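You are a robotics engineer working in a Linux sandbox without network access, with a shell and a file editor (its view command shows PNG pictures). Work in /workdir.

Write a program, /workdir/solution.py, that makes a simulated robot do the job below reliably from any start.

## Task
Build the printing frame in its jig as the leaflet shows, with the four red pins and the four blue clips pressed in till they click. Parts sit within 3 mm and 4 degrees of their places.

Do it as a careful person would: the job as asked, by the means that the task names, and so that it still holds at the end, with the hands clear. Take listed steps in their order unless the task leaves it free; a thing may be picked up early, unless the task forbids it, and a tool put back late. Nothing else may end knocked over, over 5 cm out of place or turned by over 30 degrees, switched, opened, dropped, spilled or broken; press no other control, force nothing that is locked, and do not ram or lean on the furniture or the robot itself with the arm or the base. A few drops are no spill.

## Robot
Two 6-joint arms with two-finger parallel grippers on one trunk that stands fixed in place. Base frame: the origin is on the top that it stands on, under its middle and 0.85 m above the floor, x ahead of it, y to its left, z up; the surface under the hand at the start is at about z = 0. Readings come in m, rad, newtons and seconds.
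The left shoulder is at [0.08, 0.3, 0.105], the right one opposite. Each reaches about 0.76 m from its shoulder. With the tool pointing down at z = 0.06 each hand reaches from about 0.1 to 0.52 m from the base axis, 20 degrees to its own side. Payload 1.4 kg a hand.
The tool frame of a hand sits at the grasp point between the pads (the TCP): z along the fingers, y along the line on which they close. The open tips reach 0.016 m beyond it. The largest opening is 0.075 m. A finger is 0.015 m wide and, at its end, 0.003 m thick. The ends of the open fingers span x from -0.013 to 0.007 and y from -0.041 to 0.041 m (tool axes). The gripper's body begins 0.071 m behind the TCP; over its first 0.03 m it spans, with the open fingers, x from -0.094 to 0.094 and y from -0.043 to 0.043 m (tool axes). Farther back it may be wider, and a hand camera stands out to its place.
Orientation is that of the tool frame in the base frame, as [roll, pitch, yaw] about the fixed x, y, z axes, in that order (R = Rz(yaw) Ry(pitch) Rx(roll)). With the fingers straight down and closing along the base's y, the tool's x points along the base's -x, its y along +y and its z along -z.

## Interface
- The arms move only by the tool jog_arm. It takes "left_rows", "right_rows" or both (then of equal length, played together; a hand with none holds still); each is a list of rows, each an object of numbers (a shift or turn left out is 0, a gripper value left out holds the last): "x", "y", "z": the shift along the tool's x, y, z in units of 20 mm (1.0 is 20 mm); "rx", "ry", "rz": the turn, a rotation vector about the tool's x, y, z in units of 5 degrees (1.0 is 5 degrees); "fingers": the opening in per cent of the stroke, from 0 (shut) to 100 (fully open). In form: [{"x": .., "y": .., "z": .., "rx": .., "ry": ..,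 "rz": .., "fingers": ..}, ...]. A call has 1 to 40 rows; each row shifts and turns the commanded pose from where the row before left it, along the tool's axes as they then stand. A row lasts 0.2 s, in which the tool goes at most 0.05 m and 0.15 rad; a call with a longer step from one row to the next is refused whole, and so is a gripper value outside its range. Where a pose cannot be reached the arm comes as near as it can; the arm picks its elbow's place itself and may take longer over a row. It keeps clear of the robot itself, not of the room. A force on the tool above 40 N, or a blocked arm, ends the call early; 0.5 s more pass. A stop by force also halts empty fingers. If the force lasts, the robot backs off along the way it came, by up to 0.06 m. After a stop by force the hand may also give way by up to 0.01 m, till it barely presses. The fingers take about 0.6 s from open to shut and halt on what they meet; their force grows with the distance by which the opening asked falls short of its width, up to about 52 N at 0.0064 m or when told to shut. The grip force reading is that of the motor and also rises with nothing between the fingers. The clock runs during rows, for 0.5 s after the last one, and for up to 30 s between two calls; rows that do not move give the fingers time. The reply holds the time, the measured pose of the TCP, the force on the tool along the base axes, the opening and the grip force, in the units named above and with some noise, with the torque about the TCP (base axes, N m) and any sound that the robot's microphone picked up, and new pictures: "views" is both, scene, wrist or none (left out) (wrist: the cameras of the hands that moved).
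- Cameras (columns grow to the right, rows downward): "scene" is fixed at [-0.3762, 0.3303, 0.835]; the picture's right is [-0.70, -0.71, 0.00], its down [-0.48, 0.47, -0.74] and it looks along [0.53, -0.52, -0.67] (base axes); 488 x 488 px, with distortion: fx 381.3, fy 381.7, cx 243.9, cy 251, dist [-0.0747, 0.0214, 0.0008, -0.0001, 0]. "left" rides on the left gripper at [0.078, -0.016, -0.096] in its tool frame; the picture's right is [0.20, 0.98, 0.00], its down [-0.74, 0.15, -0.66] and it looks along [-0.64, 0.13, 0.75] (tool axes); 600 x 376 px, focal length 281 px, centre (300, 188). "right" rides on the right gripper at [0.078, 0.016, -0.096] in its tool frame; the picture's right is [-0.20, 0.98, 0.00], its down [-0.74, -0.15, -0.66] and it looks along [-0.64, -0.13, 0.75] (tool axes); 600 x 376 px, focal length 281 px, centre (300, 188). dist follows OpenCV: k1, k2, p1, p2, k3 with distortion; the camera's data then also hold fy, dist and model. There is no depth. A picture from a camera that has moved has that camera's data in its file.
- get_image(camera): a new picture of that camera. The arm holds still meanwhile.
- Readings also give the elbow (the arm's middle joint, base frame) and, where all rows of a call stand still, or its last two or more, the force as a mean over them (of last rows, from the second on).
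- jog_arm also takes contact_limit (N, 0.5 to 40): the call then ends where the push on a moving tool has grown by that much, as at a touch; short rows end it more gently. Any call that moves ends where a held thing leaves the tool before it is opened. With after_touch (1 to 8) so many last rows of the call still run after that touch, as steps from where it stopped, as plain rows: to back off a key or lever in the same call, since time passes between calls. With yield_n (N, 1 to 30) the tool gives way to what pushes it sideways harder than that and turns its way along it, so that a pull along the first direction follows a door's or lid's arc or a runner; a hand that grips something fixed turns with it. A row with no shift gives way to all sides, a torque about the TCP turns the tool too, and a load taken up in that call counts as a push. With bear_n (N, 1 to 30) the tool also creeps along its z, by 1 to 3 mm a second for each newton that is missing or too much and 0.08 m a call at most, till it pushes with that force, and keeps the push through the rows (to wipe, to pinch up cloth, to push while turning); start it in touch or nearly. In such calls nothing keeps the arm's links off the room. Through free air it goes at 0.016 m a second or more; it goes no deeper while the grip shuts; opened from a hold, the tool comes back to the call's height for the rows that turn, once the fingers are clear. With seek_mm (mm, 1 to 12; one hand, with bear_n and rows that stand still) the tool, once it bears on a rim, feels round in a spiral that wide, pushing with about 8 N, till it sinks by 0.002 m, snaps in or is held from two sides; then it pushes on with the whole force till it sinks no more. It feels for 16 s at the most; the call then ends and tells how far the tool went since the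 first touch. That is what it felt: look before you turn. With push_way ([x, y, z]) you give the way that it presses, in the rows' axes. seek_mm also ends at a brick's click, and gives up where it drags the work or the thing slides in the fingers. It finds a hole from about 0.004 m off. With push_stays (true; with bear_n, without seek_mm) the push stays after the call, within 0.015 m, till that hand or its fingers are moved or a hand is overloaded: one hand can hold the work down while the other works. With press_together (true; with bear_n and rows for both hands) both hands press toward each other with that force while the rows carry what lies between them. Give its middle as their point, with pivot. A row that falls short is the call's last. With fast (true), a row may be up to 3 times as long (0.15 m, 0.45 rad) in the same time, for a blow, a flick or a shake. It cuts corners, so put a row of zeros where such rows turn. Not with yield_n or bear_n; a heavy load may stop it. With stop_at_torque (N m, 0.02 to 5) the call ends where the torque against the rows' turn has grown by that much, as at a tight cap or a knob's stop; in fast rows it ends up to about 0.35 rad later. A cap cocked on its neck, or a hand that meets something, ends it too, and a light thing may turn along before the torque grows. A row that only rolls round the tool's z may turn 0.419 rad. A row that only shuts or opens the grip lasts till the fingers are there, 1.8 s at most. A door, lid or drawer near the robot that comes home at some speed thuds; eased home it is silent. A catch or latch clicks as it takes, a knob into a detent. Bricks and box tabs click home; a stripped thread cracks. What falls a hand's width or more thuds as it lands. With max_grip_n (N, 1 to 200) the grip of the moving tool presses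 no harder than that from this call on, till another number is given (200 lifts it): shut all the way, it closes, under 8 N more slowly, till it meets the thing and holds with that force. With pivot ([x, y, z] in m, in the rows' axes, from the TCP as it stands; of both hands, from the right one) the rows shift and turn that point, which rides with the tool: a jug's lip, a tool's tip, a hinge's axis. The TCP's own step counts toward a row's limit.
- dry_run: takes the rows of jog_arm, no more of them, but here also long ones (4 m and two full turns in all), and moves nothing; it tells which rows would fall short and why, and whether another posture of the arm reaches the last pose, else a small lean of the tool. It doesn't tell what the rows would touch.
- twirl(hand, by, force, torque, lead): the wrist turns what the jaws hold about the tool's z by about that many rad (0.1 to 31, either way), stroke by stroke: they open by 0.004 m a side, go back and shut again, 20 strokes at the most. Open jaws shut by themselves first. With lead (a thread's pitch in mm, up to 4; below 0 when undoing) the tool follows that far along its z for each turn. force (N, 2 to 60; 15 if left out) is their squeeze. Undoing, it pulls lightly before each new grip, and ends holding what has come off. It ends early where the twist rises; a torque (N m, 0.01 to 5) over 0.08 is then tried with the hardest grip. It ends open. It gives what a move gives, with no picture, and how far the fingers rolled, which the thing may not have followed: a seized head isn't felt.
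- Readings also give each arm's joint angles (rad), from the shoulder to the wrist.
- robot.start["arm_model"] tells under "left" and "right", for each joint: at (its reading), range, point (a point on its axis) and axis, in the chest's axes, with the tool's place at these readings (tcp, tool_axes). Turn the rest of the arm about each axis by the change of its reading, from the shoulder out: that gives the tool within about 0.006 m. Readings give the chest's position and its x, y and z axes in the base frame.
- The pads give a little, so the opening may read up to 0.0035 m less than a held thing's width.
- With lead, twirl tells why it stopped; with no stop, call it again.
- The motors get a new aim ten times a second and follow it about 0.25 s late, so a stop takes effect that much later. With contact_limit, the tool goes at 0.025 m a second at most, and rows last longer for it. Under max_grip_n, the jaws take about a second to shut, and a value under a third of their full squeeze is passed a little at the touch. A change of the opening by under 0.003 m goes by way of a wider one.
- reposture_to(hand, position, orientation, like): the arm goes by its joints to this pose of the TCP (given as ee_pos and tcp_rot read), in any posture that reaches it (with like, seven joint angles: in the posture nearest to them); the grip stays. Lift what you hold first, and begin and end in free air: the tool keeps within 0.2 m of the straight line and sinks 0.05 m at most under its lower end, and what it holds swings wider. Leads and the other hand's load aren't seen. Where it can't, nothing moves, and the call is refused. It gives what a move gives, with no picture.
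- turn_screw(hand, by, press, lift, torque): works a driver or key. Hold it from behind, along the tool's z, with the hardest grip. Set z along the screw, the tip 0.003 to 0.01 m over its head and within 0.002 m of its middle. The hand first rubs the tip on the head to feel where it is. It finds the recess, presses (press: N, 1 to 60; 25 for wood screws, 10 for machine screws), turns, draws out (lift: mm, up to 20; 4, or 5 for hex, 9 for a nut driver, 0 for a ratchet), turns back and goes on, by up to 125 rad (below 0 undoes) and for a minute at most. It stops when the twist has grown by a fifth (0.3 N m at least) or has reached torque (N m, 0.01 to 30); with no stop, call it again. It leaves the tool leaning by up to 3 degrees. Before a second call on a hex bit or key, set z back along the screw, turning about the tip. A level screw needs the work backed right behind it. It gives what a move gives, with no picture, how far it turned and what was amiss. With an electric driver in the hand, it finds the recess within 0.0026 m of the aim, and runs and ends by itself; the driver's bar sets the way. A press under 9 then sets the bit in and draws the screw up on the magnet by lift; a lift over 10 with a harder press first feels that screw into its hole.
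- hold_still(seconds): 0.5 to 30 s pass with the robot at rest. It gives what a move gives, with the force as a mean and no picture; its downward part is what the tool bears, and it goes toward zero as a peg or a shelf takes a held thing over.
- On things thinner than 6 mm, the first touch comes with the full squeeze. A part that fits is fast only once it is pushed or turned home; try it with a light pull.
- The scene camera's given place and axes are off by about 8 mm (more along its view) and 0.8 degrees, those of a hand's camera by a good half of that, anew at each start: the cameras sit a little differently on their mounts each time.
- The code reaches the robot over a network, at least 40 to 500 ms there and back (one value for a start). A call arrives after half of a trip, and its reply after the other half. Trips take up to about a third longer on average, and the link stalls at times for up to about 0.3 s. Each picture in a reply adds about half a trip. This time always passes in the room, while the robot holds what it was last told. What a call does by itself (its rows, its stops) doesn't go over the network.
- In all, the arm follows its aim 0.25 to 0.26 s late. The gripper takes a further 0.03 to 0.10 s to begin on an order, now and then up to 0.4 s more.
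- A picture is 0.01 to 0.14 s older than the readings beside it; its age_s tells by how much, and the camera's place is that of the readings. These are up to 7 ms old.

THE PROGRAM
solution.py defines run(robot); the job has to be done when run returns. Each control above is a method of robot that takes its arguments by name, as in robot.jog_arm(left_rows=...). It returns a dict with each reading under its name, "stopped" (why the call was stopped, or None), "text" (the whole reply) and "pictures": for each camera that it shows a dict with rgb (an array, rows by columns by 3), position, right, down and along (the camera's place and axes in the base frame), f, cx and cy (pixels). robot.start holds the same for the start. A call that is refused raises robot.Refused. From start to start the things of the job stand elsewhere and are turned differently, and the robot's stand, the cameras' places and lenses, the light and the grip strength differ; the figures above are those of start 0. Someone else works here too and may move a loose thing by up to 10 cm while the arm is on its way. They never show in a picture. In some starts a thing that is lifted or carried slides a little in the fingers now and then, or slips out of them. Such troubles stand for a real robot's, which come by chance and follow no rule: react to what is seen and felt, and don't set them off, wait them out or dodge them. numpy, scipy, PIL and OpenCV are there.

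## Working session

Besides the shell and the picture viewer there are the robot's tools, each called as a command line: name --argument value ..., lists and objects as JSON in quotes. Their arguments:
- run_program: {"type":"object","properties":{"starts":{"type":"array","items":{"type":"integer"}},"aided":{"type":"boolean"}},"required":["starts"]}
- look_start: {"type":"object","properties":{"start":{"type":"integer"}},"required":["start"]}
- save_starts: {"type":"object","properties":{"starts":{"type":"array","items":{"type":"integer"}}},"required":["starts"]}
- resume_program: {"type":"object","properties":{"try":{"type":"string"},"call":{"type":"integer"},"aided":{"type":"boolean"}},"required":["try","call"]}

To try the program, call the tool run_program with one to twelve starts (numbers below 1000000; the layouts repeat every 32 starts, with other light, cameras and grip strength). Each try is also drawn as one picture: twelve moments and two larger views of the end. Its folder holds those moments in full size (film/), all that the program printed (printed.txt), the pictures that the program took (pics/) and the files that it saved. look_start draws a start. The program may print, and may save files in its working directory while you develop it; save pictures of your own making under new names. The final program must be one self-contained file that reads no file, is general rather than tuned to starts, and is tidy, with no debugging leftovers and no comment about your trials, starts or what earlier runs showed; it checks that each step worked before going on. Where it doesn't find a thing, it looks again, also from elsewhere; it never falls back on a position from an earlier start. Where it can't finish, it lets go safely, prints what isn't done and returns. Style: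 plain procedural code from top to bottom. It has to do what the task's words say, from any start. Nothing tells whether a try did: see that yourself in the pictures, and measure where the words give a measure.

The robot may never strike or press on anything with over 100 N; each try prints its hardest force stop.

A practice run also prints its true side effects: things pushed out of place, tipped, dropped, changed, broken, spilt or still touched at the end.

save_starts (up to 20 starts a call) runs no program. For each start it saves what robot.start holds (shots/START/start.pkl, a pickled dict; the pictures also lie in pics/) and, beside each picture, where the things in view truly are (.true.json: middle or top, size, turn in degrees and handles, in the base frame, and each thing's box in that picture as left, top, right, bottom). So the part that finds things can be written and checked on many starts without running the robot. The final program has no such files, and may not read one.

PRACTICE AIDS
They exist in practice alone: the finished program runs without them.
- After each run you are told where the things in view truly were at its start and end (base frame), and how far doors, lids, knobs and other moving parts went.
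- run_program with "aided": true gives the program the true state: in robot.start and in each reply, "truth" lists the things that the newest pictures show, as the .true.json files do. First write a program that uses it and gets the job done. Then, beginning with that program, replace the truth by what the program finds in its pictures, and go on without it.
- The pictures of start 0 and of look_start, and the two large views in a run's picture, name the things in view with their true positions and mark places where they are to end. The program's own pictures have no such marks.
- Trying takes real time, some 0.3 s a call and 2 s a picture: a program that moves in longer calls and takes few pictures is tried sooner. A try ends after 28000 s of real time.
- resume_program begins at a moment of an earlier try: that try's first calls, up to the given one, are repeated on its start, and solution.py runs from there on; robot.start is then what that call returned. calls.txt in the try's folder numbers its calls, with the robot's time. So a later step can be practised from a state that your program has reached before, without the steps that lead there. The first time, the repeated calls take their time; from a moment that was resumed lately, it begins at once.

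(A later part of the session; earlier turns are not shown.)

```bash
cd /workdir; cat src/60_handling.py
```

```text
# ---------------------------------------------------------------- measuring at close range

def others_than(job, part):
    return [other for other in [job.jig, *job.parts]
            if other is not part and not (part.kind == "frame" and other.kind in IN_FRAME)]


def refit(job, views, part, guess, doubt, reaches=(7, 16, 35), enough=0.8):
    """Fits a part near where it is thought to be, casting wider if need be."""
    fits = []
    for reach in reaches:
        fits.append(best_fit(part.kind, views, [guess], doubt * max(1, reach / 10), reach, others_than(job, part), enough - 0.1))
        if fits[-1].quality > enough:
            break
    return max(fits, key=lambda seen: seen.quality)


def anchor(job, view):
    """Corrects a view's poses by where it shows the work, and returns what takes them back to the arm's."""
    seen = refit(job, [view], job.work, job.work.pose, np.array([1.5, 1.5, 1.5, 5, 5, 5]) * 1e-3, (6, 12), 0.7)
    if not is_good(seen, 0.45, 40):
        return np.eye(4)
    drift = seen.pose @ inverse(job.work.pose)
    view.tool, view.camera, view.slack = inverse(drift) @ view.tool, inverse(drift) @ view.camera, 0.2
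    return drift


def measure_grip(job, arm, view):
    """Notes how the load sits in the fingers. It lies flat between the pads, but may slide or swing along them."""
    if arm.gap < EMPTY_GAP:
        raise Stuck(f"the {arm.load.kind} has slipped out of the fingers")
    slip = between(np.eye(4), arm.grip @ inverse(arm.planned_grip)) * (1, 0, 1, 0, 1, 0)
    guess = nudged(np.eye(4), slip) @ arm.planned_grip
    doubt = carried_over(guess) * (2.5 * MM, 1 * MM, 2.5 * MM, 0.005 if "bar" in arm.load.kind else 0.03, 0.08, 0.02)
    seen = refit(job, [view], arm.load, view.tool @ guess, doubt, (3, 7, 16, 35), 0.58)
    if is_good(seen, 0.42, 7):
        arm.grip = inverse(view.tool) @ seen.pose
    arm.load.pose = view.tool @ arm.grip


def lose(job, part):
    """Gives up a part's pose, so that it will be searched for."""
    job.parts[:] = [other for other in job.parts if other is not part]
    job.last_loss = middle(part)[:2]


def sits(kind, place, frame, leeway, depth):
    """Whether a part with this pose has gone into its place, to within so much sideways and upward."""
    corners = SHAPES[kind].corners if kind != "pin" else np.array([(0, 0, 2), (0, 0, 27)]) * MM
    turns = np.arange(SAME_TURNED[kind]) * 2 * np.pi / SAME_TURNED[kind]
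    shifts = min((placed(inverse(place) @ frame @ flat_pose(0, 0, 0, turn), corners) - corners for turn in turns),
                 key=lambda shifts: length(shifts).max())
    sunk = 6 * MM + WAYS_IN[kind].catch
    return np.abs(shifts[:, :2]).max() < leeway and -sunk < shifts[:, 2].min() <= shifts[:, 2].max() < depth


# ---------------------------------------------------------------- picking up

def sight_loose(job, view, part):
    """Measures a loose part anew. If it fits poorly, it may lie in another way than was thought."""
    doubt = KINDS[part.kind].doubt
    seen = refit(job, [view], part, part.pose, np.r_[3 * MM, 3 * MM, 2 * MM, 0.6 * doubt[3:]])
    if credit(part.kind, seen) < 0.85:
        ground = max(lowest(part.pose, part.shape.corners), 0)
        guesses = ways_to_lie(part.kind, *placed(part.pose, landmark(part.kind))[:2], yaw_of(part.pose), ground)
        other = best_fit(part.kind, [view], guesses, doubt, 14, others_than(job, part))
        if is_good(other, 0.7, 20) and credit(part.kind, other) > credit(part.kind, seen) + 0.05:
            seen = other
    if not is_good(seen):
        lose(job, part)
        raise Stuck(f"the {part.kind} is no longer where it was")
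    part.pose = tidied(part.kind, seen.pose)


def pick(job, part, seat):
    """Looks at a part from just above, grasps it, lifts it and measures it in the fingers."""
    course = plan(job, part, seat, job.arms)
    arm = course.arm
    make_way(job, arm)
    for _ in range(3):
        travel(arm, backed_off(part.pose @ course.grasp.pose, HOVER), opening=course.grasp.opening, picture=True)
        sight_loose(job, look(arm), part)
        course = plan(job, part, seat, [arm])
        tool = part.pose @ course.grasp.pose
        if miss(arm, backed_off(tool, HOVER)) < 12 * MM:
            break
    else:
        travel(arm, backed_off(tool, HOVER))
    higher, above = backed_off(tool, 32 * MM), backed_off(tool, 18 * MM)
    arrive(arm, above, lines(arm, [higher, above], 12 * MM), 4 * MM, opening=course.grasp.opening)
    arrive(arm, tool, lines(arm, [tool], 5 * MM), 5 * MM, free=False)
    send(arm, [], opening=0)
    if abs(arm.gap - course.grasp.width) > 5 * MM:
        raise Stuck(f"the fingers missed the {part.kind}")
    arm.load, arm.picked_at, arm.planned_grip = part, tool_of(arm), inverse(course.grasp.held)
    arm.grip, part.seat = inverse(tool_of(arm)) @ tool @ arm.planned_grip, None
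    drive(arm, lines(arm, [backed_off(tool, 35 * MM)], 6 * MM), picture=True)
    measure_grip(job, arm, look(arm))
    return course


# ---------------------------------------------------------------- putting down

def sight_goal(job, arm, goal):
    """Measures the load and its seat in one picture, and returns the goal's pose as this arm has it."""
    view = look(arm)
    measure_grip(job, arm, view)
    drift = anchor(job, view)
    arm.load.pose, base = view.tool @ arm.grip, goal.seat.base
    sight = (view.camera - goal.pose)[:3, 3]
    if base is not job.work and sight[2] > 0.55 * length(sight):
        seen = refit(job, [view], base, base.pose, np.array([1.2, 1.2, 0.3, 3, 2, 8]) * 1e-3, (4, 8), 0.7)
        if is_good(seen, 0.5) and length(between(base.pose, seen.pose)[:3]) < 5 * MM:
            return drift @ seen.pose @ goal.offset
    return drift @ base.pose @ goal.offset


def line_up(job, arm, goal, step):
    """Brings the load to this step from its goal, with a look from close by. Returns the goal's pose."""
    for _ in range(4):
        place = sight_goal(job, arm, goal)
        tool = place @ step @ inverse(arm.grip)
        if miss(arm, tool) < 3 * MM:
            break
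        drive(arm, lines(arm, [tool], 6 * MM), picture=True)
    settle(arm, tool, WAYS_IN[arm.load.kind].aim, 8)
    return place


def let_go(arm, nudges=()):
    """Opens the fingers a little, moves them through these shifts, and lifts them clear, with a picture."""
    tool = tool_of(arm)
    if arm.load:
        arm.load.pose, arm.load = tool @ arm.grip, None
    send(arm, [], opening=arm.gap + LET_GO_GAP + 3 * MM)
    if len(nudges):
        drive(arm, lines(arm, [pose(nudge) @ tool for nudge in nudges], 2.5 * MM), free=False)
    drive(arm, lines(arm, [backed_off(tool_of(arm), HOVER)], 8 * MM), picture=True)


def put_down(job, arm, goal):
    """Takes the load to a free place and lowers it there."""
    travel(arm, raised(goal.pose, 15 * MM) @ inverse(arm.grip), picture=True)
    measure_grip(job, arm, look(arm))
    drive(arm, lines(arm, [raised(goal.pose, -1 * MM) @ inverse(arm.grip)], 4 * MM), free=False)


def held_end(arm):
    """The half turn, if one is needed, that brings the mesh's x to the end by which it is held."""
    return flat_pose(0, 0, 0, np.pi * (arm.load.kind == "mesh" and inverse(arm.grip)[0, 3] < 0))


def put_in(job, arm, goal):
    """Takes the load to its seat and lowers it until it is seen to have gone in.
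    Each further try allows for the last one's miss, and aims a little elsewhere."""
    kind, allowance = arm.load.kind, np.zeros(2)
    twist = flat_pose(0, 0, 0, 0.4 * DEG * np.sin(2.4 * arm.load.failures))
    steps = twist @ held_end(arm) @ WAYS_IN[kind].steps @ held_end(arm)
    travel(arm, raised(goal.pose @ steps[0], 14 * MM) @ inverse(arm.grip), picture=True)
    for attempt in range(8):
        aside = flat_pose(*allowance + 0.2 * MM * attempt * np.array([np.cos(2.4 * attempt), np.sin(2.4 * attempt)]), 0)
        place = line_up(job, arm, goal, aside @ steps[0])
        with contextlib.suppress(Stuck):
            drive(arm, lines(arm, place @ aside @ steps[1:] @ inverse(arm.grip), 2.5 * MM), free=False, picture=kind != "pin")
        if kind == "pin":
            bear_down(job, arm, [8])
        place = sight_goal(job, arm, goal)
        held = tool_of(arm) @ arm.grip
        if sits(kind, place, held, *WAYS_IN[kind].held):
            return
        allowance = np.clip(allowance - 0.4 * between(place, held)[:2], -1.5 * MM, 1.5 * MM)
        lift = (place @ steps[0])[2, 3] + 6 * MM - lowest(held, SHAPES[kind].corners)
        drive(arm, lines(arm, [raised(tool_of(arm), max(lift, 6 * MM))], 4 * MM), picture=True)
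    raise Stuck(f"the {kind} does not go into its place")


def check_seat(job, views, part, seat):
    """Measures a part that has been let go, and notes whether it sits in its seat."""
    for view in views:
        anchor(job, view)
    seen = refit(job, views, part, part.pose, np.array([2, 2, 3, 30, 30, 20]) * 1e-3)
    part.seat, place = None, seat_pose(seat)
    if is_good(seen, 0.5):
        part.pose = seen.pose
        way = WAYS_IN[part.kind]
        if sits(part.kind, raised(place, way.catch), part.pose, *way.released):
            part.seat, part.home = seat, not way.catch
    if part.seat and seat.base is job.jig:
        seen = refit(job, views, part, levelled(part.pose, place[2, 3]), np.array([2, 2, 0.2, 1, 1, 20]) * 1e-3, (4,))
        part.pose = levelled(seen.pose, place[2, 3])


def inspect(job, part, seat):
    """Looks at a part from several sides to tell whether it sits in its seat."""
    views = []
    for _ in range(3):
        views.append(look_down_on(job, middle(part), 0.13 + part.shape.size, views))
    check_seat(job, views, part, seat)


# ---------------------------------------------------------------- pressing

HELD_FORCES, FORCES = (10, 16, 20, 24), (12, 18, 22, 26, 30, 34, 38)
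PRESSES = np.array([flat_pose(0, 0, 0, spin * DEG) @ pose(turn=(0, np.pi + tilt * DEG, 0))
                    @ pose((np.clip(tilt / 2, -5, 5) * MM - 2.35 * MM, 0, -TIP - 0.5 * MM))
                    for spin in range(0, 360, 15) for tilt in (0, 6, -6, 12, -12, 20, -20, 28, -28)])


def bearing(arm, angles):
    """How far the aim has to lie beyond these angles for each newton that the fingertips press down."""
    frames = links(arm, angles)
    return -jacobian(frames, placed(frames[-1], (2.35 * MM, 0, TIP)))[2] / STIFFNESS


def top_of(part):
    return pose(placed(part.pose, (0, 0, part.shape.corners[:, 2].max())))


def plan_press(job, part):
    """The arm, and the tool's pose from the part's top, that suit pressing best."""
    room, options = room_round(job, part), []
    for arm in job.arms:
        tools = top_of(part) @ PRESSES
        for cost, angles, press_pose in zip(pose_costs(arm, tools, 0.0, room), angles_for(arm, tools), PRESSES):
            if np.isfinite(cost) and joint_room(arm, angles + (push := 30 * bearing(arm, angles))) > 0.03:
                cost += (length(push[3:]) / 0.12) ** 2 + 1.5 * arm.parked + 0.15 * length(angles - angles_of(arm))
                options.append((cost, arm, press_pose))
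    if not options:
        raise Stuck(f"no way to press the {part.kind} was found")
    return min(options, key=lambda option: option[0])[1:]


def heard(job, sound):
    return sum(arm.sounds.count(sound) for arm in job.arms)


def has_clicked(job):
    return heard(job, "snap") > job.clicks


def bear_down(job, arm, forces):
    """Pushes down with each force in turn until there is a click, and eases off."""
    touching, per_newton = arm.aim, bearing(arm, angles_of(arm))
    with contextlib.suppress(Stuck):
        for force in forces:
            if not has_clicked(job):
                send(arm, list(np.linspace(arm.aim, touching + force * per_newton, 3)[1:]), rest=2)
        send(arm, list(np.linspace(arm.aim, touching + 3 * per_newton, 5)[1:]))


def press(job, part, seat):
    """Presses a part with the shut fingertips. If it stays high without a click, it has to be put in anew."""
    arm, press_pose = plan_press(job, part)
    make_way(job, arm)
    travel(arm, raised(top_of(part) @ press_pose, 16 * MM), opening=0, picture=True)
    tool = anchor(job, look(arm)) @ top_of(part) @ press_pose
    settle(arm, raised(tool, 6 * MM), 1.2 * MM, 4)
    drive(arm, lines(arm, [raised(tool, -1 * MM)], 3 * MM), free=False)
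    bear_down(job, arm, FORCES)
    drive(arm, lines(arm, [raised(tool, HOVER)], 6 * MM), free=False, picture=not has_clicked(job))
    if not has_clicked(job):
        check_seat(job, [look(arm)], part, seat)
        if middle(part)[2] - placed(seat_pose(seat), part.shape.middle)[2] > 5 * MM:
            part.seat = None
        raise Stuck(f"the {part.kind} did not click")
```

```bash
cd /workdir; cat src/80_run.py src/00_head.py
```

```text
# ---------------------------------------------------------------- the job

def new_job(robot):
    """work is what the next part goes into, clicks counts those of the parts that are known to be home."""
    job = SimpleNamespace(arms=[new_arm(robot, name) for name in ("right", "left")], jig=None, work=None, parts=[],
                          ground=None, last_loss=None, clicks=0)
    for arm in job.arms:
        arm.walls = walls_round((0.25, -0.3), job.arms)
    return job


def free_hands(job):
    """After a mishap: puts back what a hand still holds, and lifts the hands clear."""
    for arm in job.arms:
        if arm.load:
            send(arm, [], opening=0)
        if arm.load and arm.gap < EMPTY_GAP:
            arm.load.pose = tool_of(arm) @ arm.grip
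            lose(job, arm.load)
            arm.load = None
        if arm.load:
            travel(arm, backed_off(arm.picked_at, 30 * MM))
            drive(arm, lines(arm, [raised(arm.picked_at, 0.5 * MM)], 5 * MM), free=False)
            let_go(arm)
        elif not arm.parked and lowest(tool_of(arm), bulk(arm)) < 50 * MM:
            let_go(arm)


def move_part(job, part, seat):
    """Takes a loose part into its seat, or else to a place from which that can be done."""
    course = pick(job, part, seat)
    arm = course.arm
    goal = best_goal(job, arm, seat, course)
    (put_in if goal.seat else put_down)(job, arm, goal)
    upright = tool_of(arm)[2, 2] < -np.cos(23 * DEG) and abs(course.grasp.held[0, 3]) < 8 * MM
    if goal.seat and WAYS_IN[part.kind].catch and upright:
        bear_down(job, arm, HELD_FORCES)
    if goal.seat and part.kind == "mesh":
        let_go(arm, MESH_NUDGES @ (goal.pose @ held_end(arm))[:3, :3].T)
        return
    let_go(arm)
    if goal.seat and not has_clicked(job):
        check_seat(job, [look(arm)], part, seat)


def fill_seat(job, seats):
    """Gets a part home in the first of these seats, trying anew after mishaps."""
    seat, part, mishap, vain_searches = seats[0], None, None, 0
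    for _ in range(16):
        if vain_searches == 2:
            break
        try:
            free_hands(job)
            if part and near_seat(part, seat) and has_clicked(job):
                part.pose, part.seat, part.home, job.clicks = seat_pose(seat), seat, True, heard(job, "snap")
            if not any(part is other for other in job.parts):
                if job.last_loss is not None or not loose(job, seat.kind):
                    search(job, [seat.kind])
                    vain_searches += not loose(job, seat.kind)
                part = choose_part(job, loose(job, seat.kind), seats)
            if near_seat(part, seat) and not part.seat:
                inspect(job, part, seat)
                part.failures += not part.seat
            if part.home:
                return
            if part.seat:
                press(job, part, seat)
            else:
                move_part(job, part, seat)
        except (Stuck, job.arms[0].robot.Refused) as trouble:
            mishap = trouble
            for arm in job.arms:
                arm.setbacks.append(tool_of(arm))
            if part:
                part.failures += 1
                if not (part.seat or near_seat(part, seat)):
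                    if part.failures % 3 == 0:
                        lose(job, part)
                    part = None
    raise Stuck(mishap or f"the {seat.kind} does not stay in its place")


def press_again(job):
    """If a pin or clip was heard to pop out, presses them in turn until as many have clicked anew."""
    pressed = [(part, part.seat) for part in stock(job, "clip") + stock(job, "pin")]
    for part, seat in 2 * pressed:
        job.clicks = heard(job, "snap")
        if job.clicks - heard(job, "pop") < len(pressed):
            with contextlib.suppress(Stuck):
                press(job, part, seat)
    if heard(job, "snap") - heard(job, "pop") < len(pressed):
        raise Stuck("a pin or clip has come undone")


def run(robot):
    job = new_job(robot)
    try:
        survey(job)
        for kind in PLACES:
            seats = seats_for(job, kind)
            for first in range(len(seats)):
                fill_seat(job, seats[first:])
        press_again(job)
    except (Stuck, robot.Refused) as trouble:
        print("Gave up:", trouble)
    finish(job)


def finish(job):
    """Lets go, takes the hands clear, and tells what is left undone."""
    for step, subject in [(free_hands, job)] + [(park, arm) for arm in job.arms]:
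        try:
            step(subject)
        except (Stuck, job.arms[0].robot.Refused) as trouble:
            print("The hands may not be clear:", trouble)
    undone = {kind: KINDS[kind].count - sum(part.home for part in stock(job, kind)) for kind in PLACES}
    print("Not fitted: " + ", ".join(f"{count} x {kind}" for kind, count in undone.items() if count)
          if any(undone.values()) else "The frame is built.")
"""Builds the printing frame in its jig: long bars, short bars, pins, mesh panel, clips.

The arms' readings are some degrees off, so each arm first calibrates itself and its camera
on the jig. Parts are found by colour, measured by fitting their edges in the hand cameras,
and measured again in the fingers before they are set down.

Poses are 4 x 4 matrices in the base frame, lengths are in metres unless MM is beside them.
A part's own frame has x along it, y toward its rebate and z up from its underside.
"""
import contextlib
import itertools
from types import SimpleNamespace

import cv2
import numpy as np
from scipy.optimize import linear_sum_assignment
from scipy.spatial import ConvexHull
from scipy.spatial.transform import Rotation

MM = 0.001
DEG = np.pi / 180


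class Stuck(Exception):
    """A step failed for good."""


# ---------------------------------------------------------------- poses

def pose(shift=(0, 0, 0), turn=(0, 0, 0)):
    result = np.eye(4)
    result[:3, :3] = cv2.Rodrigues(np.array(turn, float))[0]
    result[:3, 3] = shift
    return result


def flat_pose(x, y, z, yaw=0.0):
    return pose((x, y, z), (0, 0, yaw))


def inverse(frame):
    result = np.eye(4)
    result[:3, :3] = frame[:3, :3].T
    result[:3, 3] = -frame[:3, 3] @ frame[:3, :3]
    return result


def between(start, end):
    """Shift and turn from one pose to another, in the axes of the first."""
    step = inverse(start) @ end
    return np.r_[step[:3, 3], Rotation.from_matrix(step[:3, :3]).as_rotvec()]


def nudged(frame, step):
    return frame @ pose(step[:3], step[3:6])


def raised(frame, height):
    return pose((0, 0, height)) @ frame


def placed(frame, points):
    """Points of a frame as its parent has them, for one or many poses of the frame."""
    if frame.ndim == 2:
        return np.asarray(points, float) @ frame[:3, :3].T + frame[:3, 3]
    return points @ np.swapaxes(frame[..., :3, :3], -1, -2) + frame[..., None, :3, 3]


def yaw_of(frame):
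    return np.arctan2(frame[1, 0], frame[0, 0])


def levelled(frame, height):
    return flat_pose(*frame[:2, 3], height, yaw_of(frame))


def tilt_of(frame):
    return np.arccos(np.clip(frame[2, 2], -1, 1))


def length(vector):
    return np.linalg.norm(vector, axis=-1)
```

```bash
cd /workdir; cat src/50_plans.py
```

```text
# ---------------------------------------------------------------- choosing grasps and goals

HOVER, LET_GO_GAP, EMPTY_GAP, DETOUR = 45 * MM, 8 * MM, 4 * MM, 6.0


def pinch(point, spin, tilt, depth):
    """The tool's pose in a part's frame when the pads close on a point with the tips that far beyond it."""
    pad_middle = np.array([2.35 - depth / 3, 0, TIP / MM - depth]) * MM
    return flat_pose(*np.multiply(point, MM), spin * DEG) @ pose(turn=(0, np.pi + tilt * DEG, 0)) @ pose(-pad_middle)


def span(shape, tool):
    """How far the fingers have to be open, in mm, to have a part between them."""
    x, y, z = placed(inverse(tool), np.vstack([shape.corners, shape.rims[:, 0]])).T / MM
    far, near, _ = finger_cut(z)
    return 2 * np.abs(y[(z < TIP / MM) & (x > far - 1) & (x < near + 1) & (np.abs(y) < 60)]).max(initial=0)


def grasp_table(kind, pinches, depths, tilts, skews=(0,)):
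    """All grasps that follow from (point, spin, width, cost), less deep or less open at a further cost.

    A skewed grasp comes down across the part, which the closing fingers then turn into the pose that is held.
    """
    rows = []
    for (point, spin, width, cost), tilt, skew, depth in itertools.product(pinches, tilts, skews, depths):
        tool, held = pinch(point, spin + skew, tilt, depth), pinch(point, spin, tilt, depth)
        needed = max(width, span(SHAPES[kind], tool)) if skew else width
        cost += abs(skew) / 15 + 0.8 * (depth < max(depths))
        rows += [(tool, held, width * MM, min((needed + extra) * MM, STROKE), cost + 0.6 * (extra < 16))
                 for extra in (16, 8) if needed + extra < STROKE / MM + 2]
    return SimpleNamespace(**dict(zip(("pose", "held", "width", "opening", "cost"), map(np.array, zip(*rows)))))


def either_way(*angles):
    return sorted({sign * angle for angle in angles for sign in (1, -1)}, key=abs)


def bar_pinches(places, best):
    return [((x * side, 0, 12), spin, 30, abs(x - best) / 20) for x in places for spin, side in ((0, -1), (180, 1))]


def clip_pinches(places):
    return ([((x, 0, 5), spin, 22, abs(x) / 18) for x in places for spin in (0, 180)]
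            + [((0, 0, 5), spin, 60, 1.5) for spin in (90, 270)])


# For each kind: the usual grasps first, then those for a part that none of these can take.
TILTS, STEEP_TILTS = either_way(0, 10, 20, 28, 35), either_way(0, 15, 28, 35, 41, 49, 57)
MESH_PINCHES = [((x, 0, 10), spin, 12, 0) for x in (96.6, -96.6) for spin in (90, -90)]
PIN_PINCHES = [((0, 0, 27.5), spin, 18, 0) for spin in range(0, 360, 30)]
GRASPS = {kind: [grasp_table(kind, *recipe) for recipe in recipes] for kind, recipes in {
    "long bar": [(bar_pinches(either_way(0, 22, 45), 0), (6, 2), TILTS),
                 (bar_pinches(either_way(0, 30, 60), 0), (6, 2), STEEP_TILTS, either_way(0, 12, 25))],
    "short bar": [(bar_pinches((44, 20, 0, -25), 44), (6, 2), TILTS),
                  (bar_pinches(either_way(0, 30, 60), 0), (6, 2), STEEP_TILTS, either_way(0, 12, 25))],
    "mesh": [(MESH_PINCHES, (4, 2), TILTS), (MESH_PINCHES, (4, 2), STEEP_TILTS, either_way(0, 12))],
    "clip": [(clip_pinches([0]), (3, 1), TILTS),
             (clip_pinches(either_way(0, 18)), (3, 1), STEEP_TILTS, either_way(0, 10, 22, 34, 45, 55))],
    "pin": [(PIN_PINCHES, (4.5, 2.5), TILTS + either_way(*range(40, 155, 5))),
            (PIN_PINCHES[3::6], (4.5, 2.5), either_way(*range(0, 181, 10)), either_way(10, 20, 30)),
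            ([((0, 0, 11), spin, 7.8, 2) for spin in (90, 270)], (4.5, 2.5), either_way(*range(80, 181, 5)))]}.items()}
SAME_TURNED = {"long bar": 1, "short bar": 1, "mesh": 2, "clip": 2, "pin": 18}


def way_in(steps, aim, held, released, catch=0):
    """The steps (x, y, z, roll, pitch, yaw) from its goal through which a part goes in, how well it has to be lined up,
    how far off and how high it may be before and after it is let go, and how far above its seat it rests until pressed."""
    return SimpleNamespace(steps=[pose(np.multiply(step[:3], MM), np.multiply(step[3:] or (0, 0, 0), DEG)) for step in steps],
                           aim=aim * MM, held=np.multiply(held, MM), released=np.multiply(released, MM), catch=catch * MM)


# A short bar dips one end between the long bars, slides up to that one, and then lowers the other end.
# The mesh does the same with a corner of the end by which it is held, and rises a little as it slides, so as not to rub.
WAYS_IN = {"long bar": way_in([(0, 0, 13), (0, 0, -3)], 1.2, (2.8, 5), (2.8, 5)),
           "short bar": way_in([(3, -2, 17, 0, -3.5, 0), (3, -2, 9, 0, -3.5, 0), (-2.5, -2, 9, 0, -3.5, 0),
                                (-2.5, -2, 3), (0, 0, 2), (0, 0, -1.5)], 1.2, (2.5, 5), (2.5, 5)),
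           "pin": way_in([(0, 0, 17.5), (0, 0, -3)], 0.7, (4, 3.5), (4, 6), catch=8.5),
           "mesh": way_in([(-2.5, -2.5, 16, -3.5, 2, 0), (-2.5, -2.5, 6.2, -3.5, 2, 0), (5.5, 5.5, 9.4, -3.5, 2, 0.2),
                           (4, 3, 0.5, 0, 0, 0.2)], 1.5, (4, 12), (2.8, 2.2)),
           "clip": way_in([(0, 0, 11), (0, 0, -2)], 0.6, (2.2, 4.5), (2.2, 4.5), catch=2)}

# Once let go, the mesh is squared up against the near bar with one finger, and slid along it till the far end is in.
MESH_NUDGES = np.array([(10, 0, 0), (10, -6, 0), (0, -6, 0)]) * MM


def backed_off(tools, distance):
    """Tool poses moved as nearly straight up as the plane of the pads allows."""
    result, way = tools.copy(), (0, 0, 1) - tools[..., :3, 1] * tools[..., 2:3, 1]
    result[..., :3, 3] += distance * way / (length(way)[..., None] + 1e-9)
    return result


def room_round(job, part, tight=False):
    """Maps of what the hand must not touch when it handles this part, and of what it had better keep off.
    In a tight spot it may brush things."""
    solid = np.maximum(relief([job.jig] + [other for other in job.parts if other is not part]), job.arms[0].walls)
    ground = np.maximum(solid, job.ground)
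    hard = -widened(-solid, 5) if tight else widened(solid, 1)
    return SimpleNamespace(hard=hard, soft=widened(ground, 3) + 1.5 * MM, ground=ground)


def pose_costs(arm, tools, gaps, room, leeway=0.0):
    """How awkward each tool pose is: endless where the arm cannot get there or the hand would hit something,
    and higher near the poses in which something has gone wrong."""
    shape, gaps = tools.shape[:-2], np.broadcast_to(gaps, tools.shape[:-2]).ravel()
    tools = tools.reshape(-1, 4, 4)
    angles, above = angles_for(arm, tools), angles_for(arm, backed_off(tools, HOVER))
    margin = np.minimum(joint_room(arm, angles), joint_room(arm, above) + 0.03)
    tilt = np.arccos(np.clip(-tools[:, 2, 2], -1, 1))
    slant = np.arccos(tools[:, 2, :3] @ arm.mount[:3, 3] / length(arm.mount[:3, 3]))
    costs, possible = np.full(len(tools), np.inf), np.flatnonzero((margin > 0.05) & (tilt < 62 * DEG))
    for some in (possible[first:first + 1000] for first in range(0, len(possible), 1000)):
        skin, clearance = hand_skin(gaps[some]), body_room(arm, angles[some])
        free = (clash(room.hard, tools[some], skin) < leeway) & (clearance > -12 * MM - 3 * leeway)
        some, skin, crowding = some[free], skin[free], np.clip(1 - clearance[free] / (20 * MM), 0, None)
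        costs[some] = (0.3 * np.clip(clash(room.soft, tools[some], skin) / MM, 0, 10) + 0.06 / margin[some]
                       + 3 * tilt[some] ** 2 + 5 * np.clip(slant[some] - 0.7, 0, None) ** 2 + 0.1 * angles[some, 5] ** 2
                       + 5 * crowding ** 2)
    for setback in arm.setbacks:
        costs += 3 * np.exp(-(((tools - setback)[:, :3] / (0.4, 0.4, 0.4, 0.08)) ** 2).sum((1, 2)))
    return costs.reshape(shape)


def plan_costs(arm, grasps, starts, goals, room):
    """For each start pose and each grasp: the cost of picking the part up so and taking it to the best goal."""
    costs = pose_costs(arm, starts[:, None] @ grasps.pose, grasps.opening, room) + grasps.cost
    usable = np.isfinite(costs).any(0)
    ends = np.array([goal.pose for goal in goals])[:, None] @ grasps.held[usable]
    placing = pose_costs(arm, ends, grasps.width[usable] + LET_GO_GAP, room)
    costs[:, usable] += np.min([row * (1.5 if goal.seat else 0.5) + goal.cost for row, goal in zip(placing, goals)], 0)
    return costs


def seat_goals(seat):
    """The poses in which a part may be let go in a seat."""
    turns = np.arange(SAME_TURNED[seat.kind]) * 2 * np.pi / SAME_TURNED[seat.kind]
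    offsets = [seat.offset @ flat_pose(0, 0, WAYS_IN[seat.kind].catch, turn) for turn in turns]
    return [SimpleNamespace(pose=seat.base.pose @ offset, seat=seat, offset=offset, cost=0.0) for offset in offsets]


def resting_places(job, part, room, count=12):
    """Poses in which the part could lie free and flat near the jig: where it is now, and elsewhere well spread."""
    low, high = -widened(-room.ground, 24), widened(room.ground, 24)
    taken = widened(relief([other for other in job.parts if other is not part]), 24) > 0
    near = (MAP_X > 0.1) & (MAP_X < job.jig.pose[0, 3] + 0.2) & (np.abs(MAP_Y - job.jig.pose[1, 3]) < 0.42)
    flat = ((high - low < MM) & (high < (PLATE + 1) * MM) & near & ~taken)[::15, ::15]
    places = np.column_stack([values[::15, ::15][flat] for values in (MAP_X, MAP_Y, high)])
    lying = pose(turn=(np.pi / 2 * (part.kind == "pin"), 0, 0)) @ pose(-part.shape.middle)
    lying = raised(lying, -lowest(lying, part.shape.corners))
    frames = np.array([pose(place) for place in places]).reshape(-1, 1, 4, 4) @ [
        flat_pose(0, 0, 0, turn * DEG) @ lying for turn in range(0, 360, 15)]
    free = clash(widened(room.ground, 5), frames, part.shape.skin[::3]) < 0.5 * MM
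    chosen, worth = [], free.mean(1) * (1 - length(places - middle(part)))
    for _ in range(min(count, len(places))):
        chosen.append(worth.argmax())
        worth = np.minimum(worth, 6 * length(places - places[chosen[-1]]))
    return frames[chosen][free[chosen]]


def station_goals(job, part, seat, room):
    """Places to put a part down on the way, from which another grasp or the other arm gets it into its seat.
    A pin that stands on its head is let go leaning, so that it tips onto its side; a clip may be let go on one end."""
    rests, goals = resting_places(job, part, room), []
    if not len(rests):
        return goals
    onward = np.min([plan_costs(arm, GRASPS[part.kind][0], rests, seat_goals(seat), room).min(1) for arm in job.arms], 0)
    leans = [(0, pitch, 0) for pitch in ((0, 12, -12) if part.kind == "clip" else (0,))]
    if part.pose[2, 2] < -0.5:
        rests, onward, leans = rests[::2], onward[::2], [(18, 0, spin) for spin in range(0, 360, 30)]
    for roll, pitch, spin in leans:
        leaning = rests @ pose(turn=(roll * DEG, pitch * DEG, 0)) @ flat_pose(0, 0, 0, spin * DEG)
        leaning[:, 2, 3] += lowest(rests, part.shape.corners) - lowest(leaning, part.shape.corners)
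        goals += [SimpleNamespace(pose=rest, seat=None, cost=DETOUR + min(cost, 30) + abs(pitch) / 4)
                  for rest, cost in zip(leaning, onward)]
    return goals


def best_grasp(arms, part, grasps, goals, room):
    """The cost, arm and grasp that are best for taking a part to one of the goals."""
    costs = np.array([plan_costs(arm, grasps, part.pose[None], goals, room)[0] for arm in arms])
    costs += [0.3 * length(np.nan_to_num(angles_for(arm, part.pose @ grasps.pose) - angles_of(arm))) for arm in arms]
    which, number = np.unravel_index(costs.argmin(), costs.shape)
    return costs.min(), arms[which], SimpleNamespace(**{key: values[number] for key, values in vars(grasps).items()})


def choose_part(job, parts, seats):
    """The loose part that suits the first seat best, given that the others are needed for the other seats."""
    if not parts:
        raise Stuck(f"no loose {seats[0].kind} was found")
    rooms = [room_round(job, part) for part in parts]
    costs = np.array([[best_grasp(job.arms, part, GRASPS[part.kind][0], seat_goals(seat), room)[0]
                       for part, room in zip(parts, rooms)] for seat in seats[:len(parts)]])
    costs = np.minimum(costs, 25)
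    costs[0] += [4 * part.failures - 50 * near_seat(part, seats[0]) for part in parts]
    return parts[linear_sum_assignment(costs)[1][0]]


def plan(job, part, seat, arms, tight=False):
    """The arm, grasp and goals for taking a part into a seat, by way of a station if that is better."""
    room, goals = room_round(job, part, tight), seat_goals(seat)
    usual, *unusual = GRASPS[part.kind]
    cost, arm, grasp = best_grasp(arms, part, usual, goals, room)
    if cost > DETOUR + 4:
        goals += station_goals(job, part, seat, room)
        cost, arm, grasp = best_grasp(arms, part, usual, goals, room)
    for grasps in unusual:
        if cost > 3 * DETOUR:
            cost, arm, grasp = min((cost, arm, grasp), best_grasp(arms, part, grasps, goals, room), key=lambda best: best[0])
    if np.isfinite(cost):
        return SimpleNamespace(arm=arm, grasp=grasp, goals=goals, room=room, cost=cost)
    if tight or not part.failures:
        raise Stuck(f"no way to grasp the {part.kind} was found")
    return plan(job, part, seat, arms, tight=True)


def best_goal(job, arm, seat, course):
    """The best goal for the part as it really sits in the fingers."""
    def costs(goals):
        tools = np.array([goal.pose for goal in goals]) @ inverse(arm.grip)
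        placing = pose_costs(arm, tools, arm.gap + LET_GO_GAP, course.room, 2.5 * MM)
        placing += 0.02 * length(np.nan_to_num(angles_for(arm, tools) - angles_of(arm)))
        return [cost * (1.5 if goal.seat else 0.5) + goal.cost for cost, goal in zip(placing, goals)]
    goals = course.goals
    if min(costs(goals)) > course.cost + DETOUR:
        goals = seat_goals(seat) + station_goals(job, arm.load, seat, course.room)
    if not np.isfinite(min(costs(goals))):
        raise Stuck(f"the {arm.load.kind} cannot be set down as it is held")
    return goals[np.argmin(costs(goals))]


# ---------------------------------------------------------------- the seats

def new_seat(kind, base, offset):
    """A place for a part: a pose in the frame of the jig or of the bar that takes it."""
    return SimpleNamespace(kind=kind, base=base, offset=offset)


def seat_pose(seat):
    return seat.base.pose @ seat.offset


def near_seat(part, seat):
    return length(middle(part) - placed(seat_pose(seat), part.shape.middle)) < 25 * MM


def pinned_frame(job):
    """The frame as one body, where its bars were last seen. Its parts take their poses from it."""
    in_jig, bars = inverse(job.jig.pose), [stock(job, kind) for kind in ("short bar", "long bar")]
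    x, y = (np.mean([(in_jig @ bar.pose)[k, 3] for bar in bars[k]]) for k in (0, 1))
    yaw = np.mean([np.arctan(np.tan(yaw_of(in_jig @ bar.pose))) for bar in bars[1]])
    frame = new_part("frame", job.jig.pose @ flat_pose(x, y, 0, yaw))
    for part in (part for kind in IN_FRAME for part in stock(job, kind)):
        part.pose = min((frame.pose @ place for place in PLACES[part.kind]), key=lambda p: length((p - part.pose)[:3, 3]))
    return frame


def seats_for(job, kind):
    """The seats for a kind of part as the frame now stands, in the order in which they are filled."""
    if kind == "long bar":
        seats = [new_seat(kind, job.jig, place) for place in PLACES[kind]]
    elif kind == "short bar":
        holes = np.vstack([placed(inverse(job.jig.pose) @ bar.pose, [(x * MM, 0, 0) for x in (-115, 115)])
                           for bar in stock(job, "long bar")])
        seats = []
        for side in (1, -1):
            first, last = sorted(holes[holes[:, 0] * side > 0], key=lambda hole: hole[1] * side)
            frame = flat_pose(*(first + last)[:2] / 2, PLATE * MM, np.arctan2(*(last - first)[1::-1]))
            seats.append(new_seat(kind, job.jig, frame))
    elif kind == "pin":
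        seats = [new_seat(kind, bar, pose((x * MM, 0, 2 * MM))) for bar in stock(job, "short bar") for x in (-85, 85)]
    else:
        job.work = pinned_frame(job)
        seats = [new_seat(kind, job.work, place) for place in PLACES[kind]]
    return sorted(seats, key=lambda seat: seat_pose(seat)[1, 3] - 0.3 * seat_pose(seat)[0, 3])
```

```bash
cd /workdir; cat src/10_shapes.py src/22_room.py src/40_survey.py
```

```text
# ---------------------------------------------------------------- shapes

def box(x0, x1, y0, y1, z0, z1):
    return np.sort(np.array([(x0, y0, z0), (x1, y1, z1)], float), axis=0) * MM


def box_corners(block):
    return np.array(list(itertools.product(*block.T)))


def lathe(x, y, profile, sides=36):
    """Points of an upright round body, from (height, radius) pairs."""
    angles = np.arange(sides) * 2 * np.pi / sides
    return np.array([(x + r * np.cos(a), y + r * np.sin(a), z)
                     for z, r in profile for a in angles]) * MM


def walls_of(points):
    """The planes that bound a convex body, as rows (normal, offset)."""
    return np.unique(ConvexHull(points).equations.round(6), axis=0)


def within(points, blocks):
    return np.any([((points > b[0]) & (points < b[1])).all(1) for b in blocks], axis=0)


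def face_rims(blocks, pitch):
    """Samples on the rims of the open faces of joined boxes: point, way into the face, normal."""
    axes, samples, hair = np.eye(3), [], 0.1 * MM
    for block, (up, across, along), top, side in itertools.product(
            blocks, itertools.permutations(range(3)), (0, 1), (0, 1)):
        count = max(1, round((block[1, along] - block[0, along]) / pitch))
        points = np.zeros((count, 3))
        points[:, up], points[:, across] = block[top, up], block[side, across]
        points[:, along] = np.linspace(block[0, along], block[1, along], 2 * count + 1)[1::2]
        normal, inward = axes[up] * (2 * top - 1), axes[across] * (1 - 2 * side)
        covered = within(points + hair * (normal + inward), blocks)
        goes_on = within(points - hair * (normal + inward), blocks)
        walled = within(points + hair * (normal - inward), blocks)
        samples += [(p, inward, normal) for p in points[~covered & (walled | ~goes_on)]]
    return samples


def hole_rim(x, y, z, radius, up, count=20):
    ways = lathe(0, 0, [(0, 1)], count) / MM
    return [((np.array([x, y, z]) + radius * way) * MM, way, np.array([0, 0, up])) for way in ways]


def make_shape(key, blocks=(), rims=(), dots=(), rounds=(), bodies=()):
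    """key weighs red, green and blue so that the part's faces outshine what is round them.
    dots are the rims of small spots of another colour, rounds are bodies that are known by their outline."""
    bodies = [box_corners(b) for b in blocks] + list(bodies)
    corners, rims = np.vstack(bodies), np.array([*rims, *dots]).reshape(-1, 3, 3)
    shape = SimpleNamespace(key=key, rims=rims, is_dot=np.arange(len(rims))[::-1] < len(dots), rounds=rounds,
                            bodies=bodies, solids=[walls_of(body) for body in bodies], corners=corners,
                            skin=np.vstack([corners, rims[::5, 0]]), middle=(corners.min(0) + corners.max(0)) / 2,
                            size=length(np.ptp(corners, axis=0)) / 2)
    shape.pieces = [(shape, np.eye(4))]
    return shape


PLATE, STOP_TOP, BAR_HEIGHT, LAP, REBATE_FLOOR, PEG_TOP = 16, 25, 24, 12, 20, 33
PEGS = [(x, 3.3) for x in (-68, -32, 32, 68)]
PIN_SHAFT = [(0, 2.1), (4, 3.9), (22, 3.9)]
PIN_HEAD = [(22, 8.2), (23, 8.9), (32, 8.9), (33, 8.2)]
SIGNS = list(itertools.product((1, -1), repeat=2))


def jig_shape():
    stops, rims = [], []
    for sx, sy in SIGNS:
        for (x0, x1, y0, y1), ramp_side in (((133.5, 141, 71.5, 111), (sx, 0, 0)),
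                                            ((90, 131, 103.5, 111), (0, sy, 0)),
                                            ((65.5, 94, 58.5, 66.5), (0, -sy, 0))):
            stops.append(box(sx * x0, sx * x1, sy * y0, sy * y1, PLATE, STOP_TOP))
            rims += [r for r in face_rims(stops[-1:], 3 * MM)
                     if r[2][2] > 0 and r[1] @ ramp_side < 0.5]
    return make_shape((1, 1, 1), stops + [box(-145, 145, -115, 115, 0, PLATE)], rims)


def plate_shape():
    blocks = [box(-145, 145, -115, 115, 0, PLATE)]
    return make_shape((2, -1, -1), blocks, face_rims(blocks, 8 * MM))


def rack_shape():
    blocks = [box(-100, 100, -15, 15, 0, 24)]
    holes = [rim for x in (-75, -25, 25, 75) for rim in hole_rim(x, 0, 24, 4.4, 1, 12)]
    return make_shape((1, 0, -1), blocks, face_rims(blocks, 4 * MM) + holes)


def long_bar_shape():
    blocks = [box(-130, 130, -15, 15, 0, LAP), box(-99.4, 99.4, -15, 15, LAP, REBATE_FLOOR),
              box(-99.4, 99.4, -15, 8.8, REBATE_FLOOR, BAR_HEIGHT)]
    rims = face_rims(blocks, 3 * MM)
    for x in (-115, 115):
        rims += hole_rim(x, 0, LAP, 4.5, 1) + hole_rim(x, 0, 0, 4.5, -1)
    return make_shape((1, 0, -1), blocks, rims, [rim for x, y in PEGS for rim in hole_rim(x, y, PEG_TOP, 1.8, 1, 12)],
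                      bodies=[lathe(x, y, [(BAR_HEIGHT, 2.8), (PEG_TOP, 1.6)], 6) for x, y in PEGS])


def short_bar_shape():
    blocks = [box(-69.4, 69.4, -15, 15, 0, REBATE_FLOOR), box(-69.4, 69.4, -15, 8.8, REBATE_FLOOR, BAR_HEIGHT),
              box(69.4, 100, -15, 15, LAP, BAR_HEIGHT), box(-69.4, -100, -15, 15, LAP, BAR_HEIGHT)]
    rims = face_rims(blocks, 3 * MM)
    for x in (-85, 85):
        rims += hole_rim(x, 0, BAR_HEIGHT, 4.5, 1) + hole_rim(x, 0, LAP, 4.5, -1)
    return make_shape((1, 0, -1), blocks, rims)


def mesh_shape():
    rim = [box(-97.6, 97.6, 60.8 * s, 74.6 * s, 0, 3.4) for s in (1, -1)]
    rim += [box(90.8 * s, 104.6 * s, -67.6, 67.6, 0, 3.4) for s in (1, -1)]
    rim += [box(90.8 * s, 102.4 * s, -29.5, 29.5, 3.4, 14.2) for s in (1, -1)]
    return make_shape((0, 0, 1), rim + [box(-90.8, 90.8, -60.8, 60.8, 0.5, 1)], face_rims(rim, 4 * MM))


def clip_shape():
    """Its rounded edges make it look a little smaller than 60 x 22 x 10 mm."""
    blocks = [box(-29.83, 29.83, -10.83, 10.83, 0.17, 9.83)]
    rims = face_rims(blocks, 2 * MM)
    for x in (-18, 18):
        rims += hole_rim(x, 0, 9.83, 3.5, 1) + hole_rim(x, 0, 0.17, 3.5, -1)
    return make_shape((-1, 0, 1), blocks, rims)


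def pin_shape():
    top = [(point, -outward, up) for point, outward, up in hole_rim(0, 0, 32.6, 8.55, 1, 24)]
    return make_shape((1, -1, 0), rims=top, rounds=[lathe(0, 0, PIN_SHAFT), lathe(0, 0, PIN_HEAD)],
                      bodies=[lathe(0, 0, PIN_SHAFT, 12), lathe(0, 0, PIN_HEAD, 18)])


SHAPES = {"jig": jig_shape(), "plate": plate_shape(), "pin rack": rack_shape(),
          "long bar": long_bar_shape(), "short bar": short_bar_shape(), "mesh": mesh_shape(),
          "clip": clip_shape(), "pin": pin_shape()}
BOARD = 8 * MM


def places(turns, spots):
    return [flat_pose(0, 0, PLATE * MM, turn * DEG) @ pose(np.multiply(spot, MM)) for turn in turns for spot in spots]


# Where the parts belong, in the jig's axes and in the leaflet's order. Once pinned, the frame is one body.
PLACES = {"long bar": places((0, 180), [(0, -85, 0)]),
          "short bar": places((90, 270), [(0, -115, 0)]),
          "pin": places((0, 180), [(-115, -85, 2), (115, -85, 2)]),
          "mesh": places([0], [(0, 0, REBATE_FLOOR)]),
          "clip": places((0, 180), [(x, -85 + PEGS[0][1], BAR_HEIGHT) for x in (-50, 50)])}
IN_FRAME = ("long bar", "short bar", "pin")
SHAPES["frame"] = SimpleNamespace(pieces=[(SHAPES[kind], place) for kind in IN_FRAME for place in PLACES[kind]])

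# Colours as hue, the hue's leeway, least and most saturation, and the chroma that counts in full.
BROWN, WOOD, GREEN = (10, 22, 0.13, 0.6, 8), (36, 11, 0.3, 0.8, 30), (125, 55, 0.05, 0.3, 4)
BLUE, RED, YELLOW = (223, 13, 0.35, 1.1, 140), (0, 13, 0.45, 1.1, 130), (50, 9, 0.5, 1.1, 60)


def kind_facts(count, colour, patch, levels, leaning):
    """How many there are, the patch that they show from above and how high over the ground,
    and how far they may lean about x and y."""
    return SimpleNamespace(count=count, colour=colour, patch=np.array(patch) * MM, levels=np.array(levels) * MM,
                           doubt=np.r_[6 * MM, 6 * MM, 5 * MM, leaning, 0.1])


KINDS = {"long bar": kind_facts(2, WOOD, (260, 30), [20], (0.15, 0.03)),
         "pin rack": kind_facts(1, WOOD, (200, 30), [24], (0.002, 0.002)),
         "short bar": kind_facts(2, WOOD, (200, 30), [22], (0.15, 0.03)),
         "pin": kind_facts(4, RED, (18, 18), [29, 9], (0.2, 0.2)),
         "mesh": kind_facts(1, YELLOW, (182, 122), [4], (0.03, 0.03)),
         "clip": kind_facts(4, BLUE, (60, 22), [9], (0.2, 0.12))}


def new_part(kind, frame):
    """seat is the place in the frame that the part has been put in, if any; home tells that it is done."""
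    return SimpleNamespace(kind=kind, shape=SHAPES[kind], pose=frame, seat=None, home=False, failures=0)


def middle(part):
    return placed(part.pose, part.shape.middle)
# ---------------------------------------------------------------- maps of heights

WORK_AREA = np.array([(-0.04, -0.92), (0.76, 0.56)])
MAP_X, MAP_Y = np.meshgrid(*(np.arange(low, high - MM / 2, MM) for low, high in WORK_AREA.T), indexing="ij")


def cells(points):
    index = np.rint((points[..., :2] - WORK_AREA[0]) / MM).astype(int)
    return tuple(np.clip(index[..., k], 0, MAP_X.shape[k] - 1) for k in (0, 1))


def widened(heights, millimetres):
    return cv2.dilate(heights, cv2.getStructuringElement(cv2.MORPH_ELLIPSE, (2 * millimetres + 1,) * 2))


def rectangle(x, y, depth, width):
    return (np.abs(MAP_X - x) < depth / 2) & (np.abs(MAP_Y - y) < width / 2)


def walls_round(jig_place, arms):
    """Heights to keep off: the leaflet and ink behind the jig, the sample screen with its squeegee on the left,
    and the robot's feet and trunk."""
    x, y = jig_place
    heights = np.clip(2 * (MAP_X - x - 0.24), 0, 0.3) * (MAP_Y > y - 0.12)
    screen = rectangle(x + 0.113, y + 0.62, 0.44, 0.36) & ~rectangle(x + 0.113, y + 0.62, 0.36, 0.28)
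    heights = np.max([heights, 0.027 * screen, 0.068 * rectangle(x - 0.075, y + 0.62, 0.116, 0.244)], 0)
    for x, y, _ in map(foot_of, arms):
        heights[rectangle(x, y, 0.08, 0.206)] = 0.024
        heights[np.hypot(MAP_X - x, MAP_Y - y) < 0.06] = 0.6
    heights[np.hypot(MAP_X, MAP_Y) < 0.05] = 0.6
    return np.float32(np.where(heights > 0, heights, -3 * MM))


def relief(parts):
    heights = np.full(MAP_X.shape, -1, np.float32)
    for body in sorted((placed(part.pose, b) for part in parts for b in part.shape.bodies), key=lambda b: b[:, 2].max()):
        outline = cv2.convexHull(np.int32((body[:, 1::-1] - WORK_AREA[0, ::-1]) / MM * 16))
        cv2.fillConvexPoly(heights, outline, float(body[:, 2].max()), shift=4)
    return heights


def clash(heights, frames, points):
    """How deep the deepest point lies under the map, for one or many poses of the points' frame."""
    world = placed(frames, points)
    return (heights[cells(world)] - world[..., 2]).max(-1)
# ---------------------------------------------------------------- finding the parts

SPOTS = np.array([(x, y, 0.02) for x in np.arange(0.04, 0.7, 0.03) for y in np.arange(-0.82, 0.4, 0.03)
                  if 0.1 < np.hypot(x - FOOT[0], abs(y) - FOOT[1]) < 0.66])
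GROUNDS = np.array([4, 18, 38]) * MM
NEARNESS = np.exp(-(length(SPOTS[:, None] - SPOTS) / 0.06) ** 2) / 12


def stock(job, kind):
    return [part for part in job.parts if part.kind == kind]


def loose(job, kind):
    return [part for part in stock(job, kind) if not part.seat]


def lacking(job, kind):
    return KINDS[kind].count - len(stock(job, kind))


def nearer_arm(job, point):
    return job.arms[int(point[1] > 0)]


def look_down_on(job, point, distance, avoid=()):
    arm = nearer_arm(job, point)
    make_way(job, arm)
    return look_at(arm, point, distance, avoid)


def look_over(job, wants, arm=None):
    """Takes the picture that shows most of the spots that are still wanted, and lowers their wants."""
    focus, wanted = (NEARNESS @ wants).argmax(), wants.copy()
    wants *= 1 - 3 * NEARNESS[focus]
    arm = arm or nearer_arm(job, SPOTS[focus])
    foot = foot_of(arm)
    target = foot + (SPOTS[focus] - foot) * max(1, 0.22 / length(SPOTS[focus] - foot))
    tools, angles, _ = viewpoints(arm, target, (0.22, 0.28, 0.34, 0.42))
    worth = sight_worth(tools @ camera_on(arm, arm.errors), SPOTS)
    best = np.argmax(worth @ wanted * (1 - 0.04 * length(angles - angles_of(arm))))
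    np.minimum(wants, wanted * (1 - 0.8 * worth[best]), out=wants)
    make_way(job, arm)
    travel(arm, tools[best], opening=0, picture=True)
    return look(arm)


def open_spots(job):
    return 1.0 * (job.arms[0].walls[cells(SPOTS)] < 0)


def survey(job):
    """Calibrates each arm, has it look over its side of the table, and notes the parts and the boards."""
    right, left = job.arms
    park(left)
    find_jig(job, right)
    right.walls = left.walls = walls_round(job.jig.pose[:2, 3], job.arms)
    views = []
    for arm in job.arms:
        make_way(job, arm)
        views += calibrate(job, arm, np.array([0.05, 0.05, 0.2]) * (arm is right))
        right.walls = left.walls = walls_round(job.jig.pose[:2, 3], job.arms)
        wants = open_spots(job) * ((SPOTS[:, 1] > 0) == (arm is left))
        wants *= np.prod([1 - 0.6 * sight_worth(view.camera, SPOTS) for view in views], 0)
        while (NEARNESS @ wants).max() > 0.2:
            with contextlib.suppress(Stuck):
                views.append(look_over(job, wants, arm))
    job.ground = board_heights(views)
    for kind in KINDS:
        job.parts += find_parts(job, views, kind, GROUNDS[:1])[:lacking(job, kind)]
    search(job, KINDS)


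def confirm(job, view, hint):
    """Takes up a part that one picture seems to show, if another from elsewhere bears it out."""
    pair = [view, look_down_on(job, middle(hint), 0.14 + hint.shape.size, [view])]
    job.parts += [part for part in find_parts(job, pair, hint.kind, GROUNDS)
                  if length(middle(part) - middle(hint)) < 0.05][:min(1, lacking(job, hint.kind))]


def search(job, kinds):
    """Looks for the missing parts of these kinds: first where one was last known, then all over the table."""
    wants = open_spots(job)
    if job.last_loss is not None:
        wants *= 1 + 8 * np.exp(-(length(SPOTS[:, :2] - job.last_loss) / 0.14) ** 2)
    while any(lacking(job, kind) for kind in kinds) and (NEARNESS @ wants).max() > 0.08:
        with contextlib.suppress(Stuck):
            view = look_over(job, wants)
            for kind in (kind for kind in kinds if lacking(job, kind)):
                for hint in find_parts(job, [view], kind, GROUNDS)[:lacking(job, kind)]:
                    confirm(job, view, hint)
    job.last_loss = None
```

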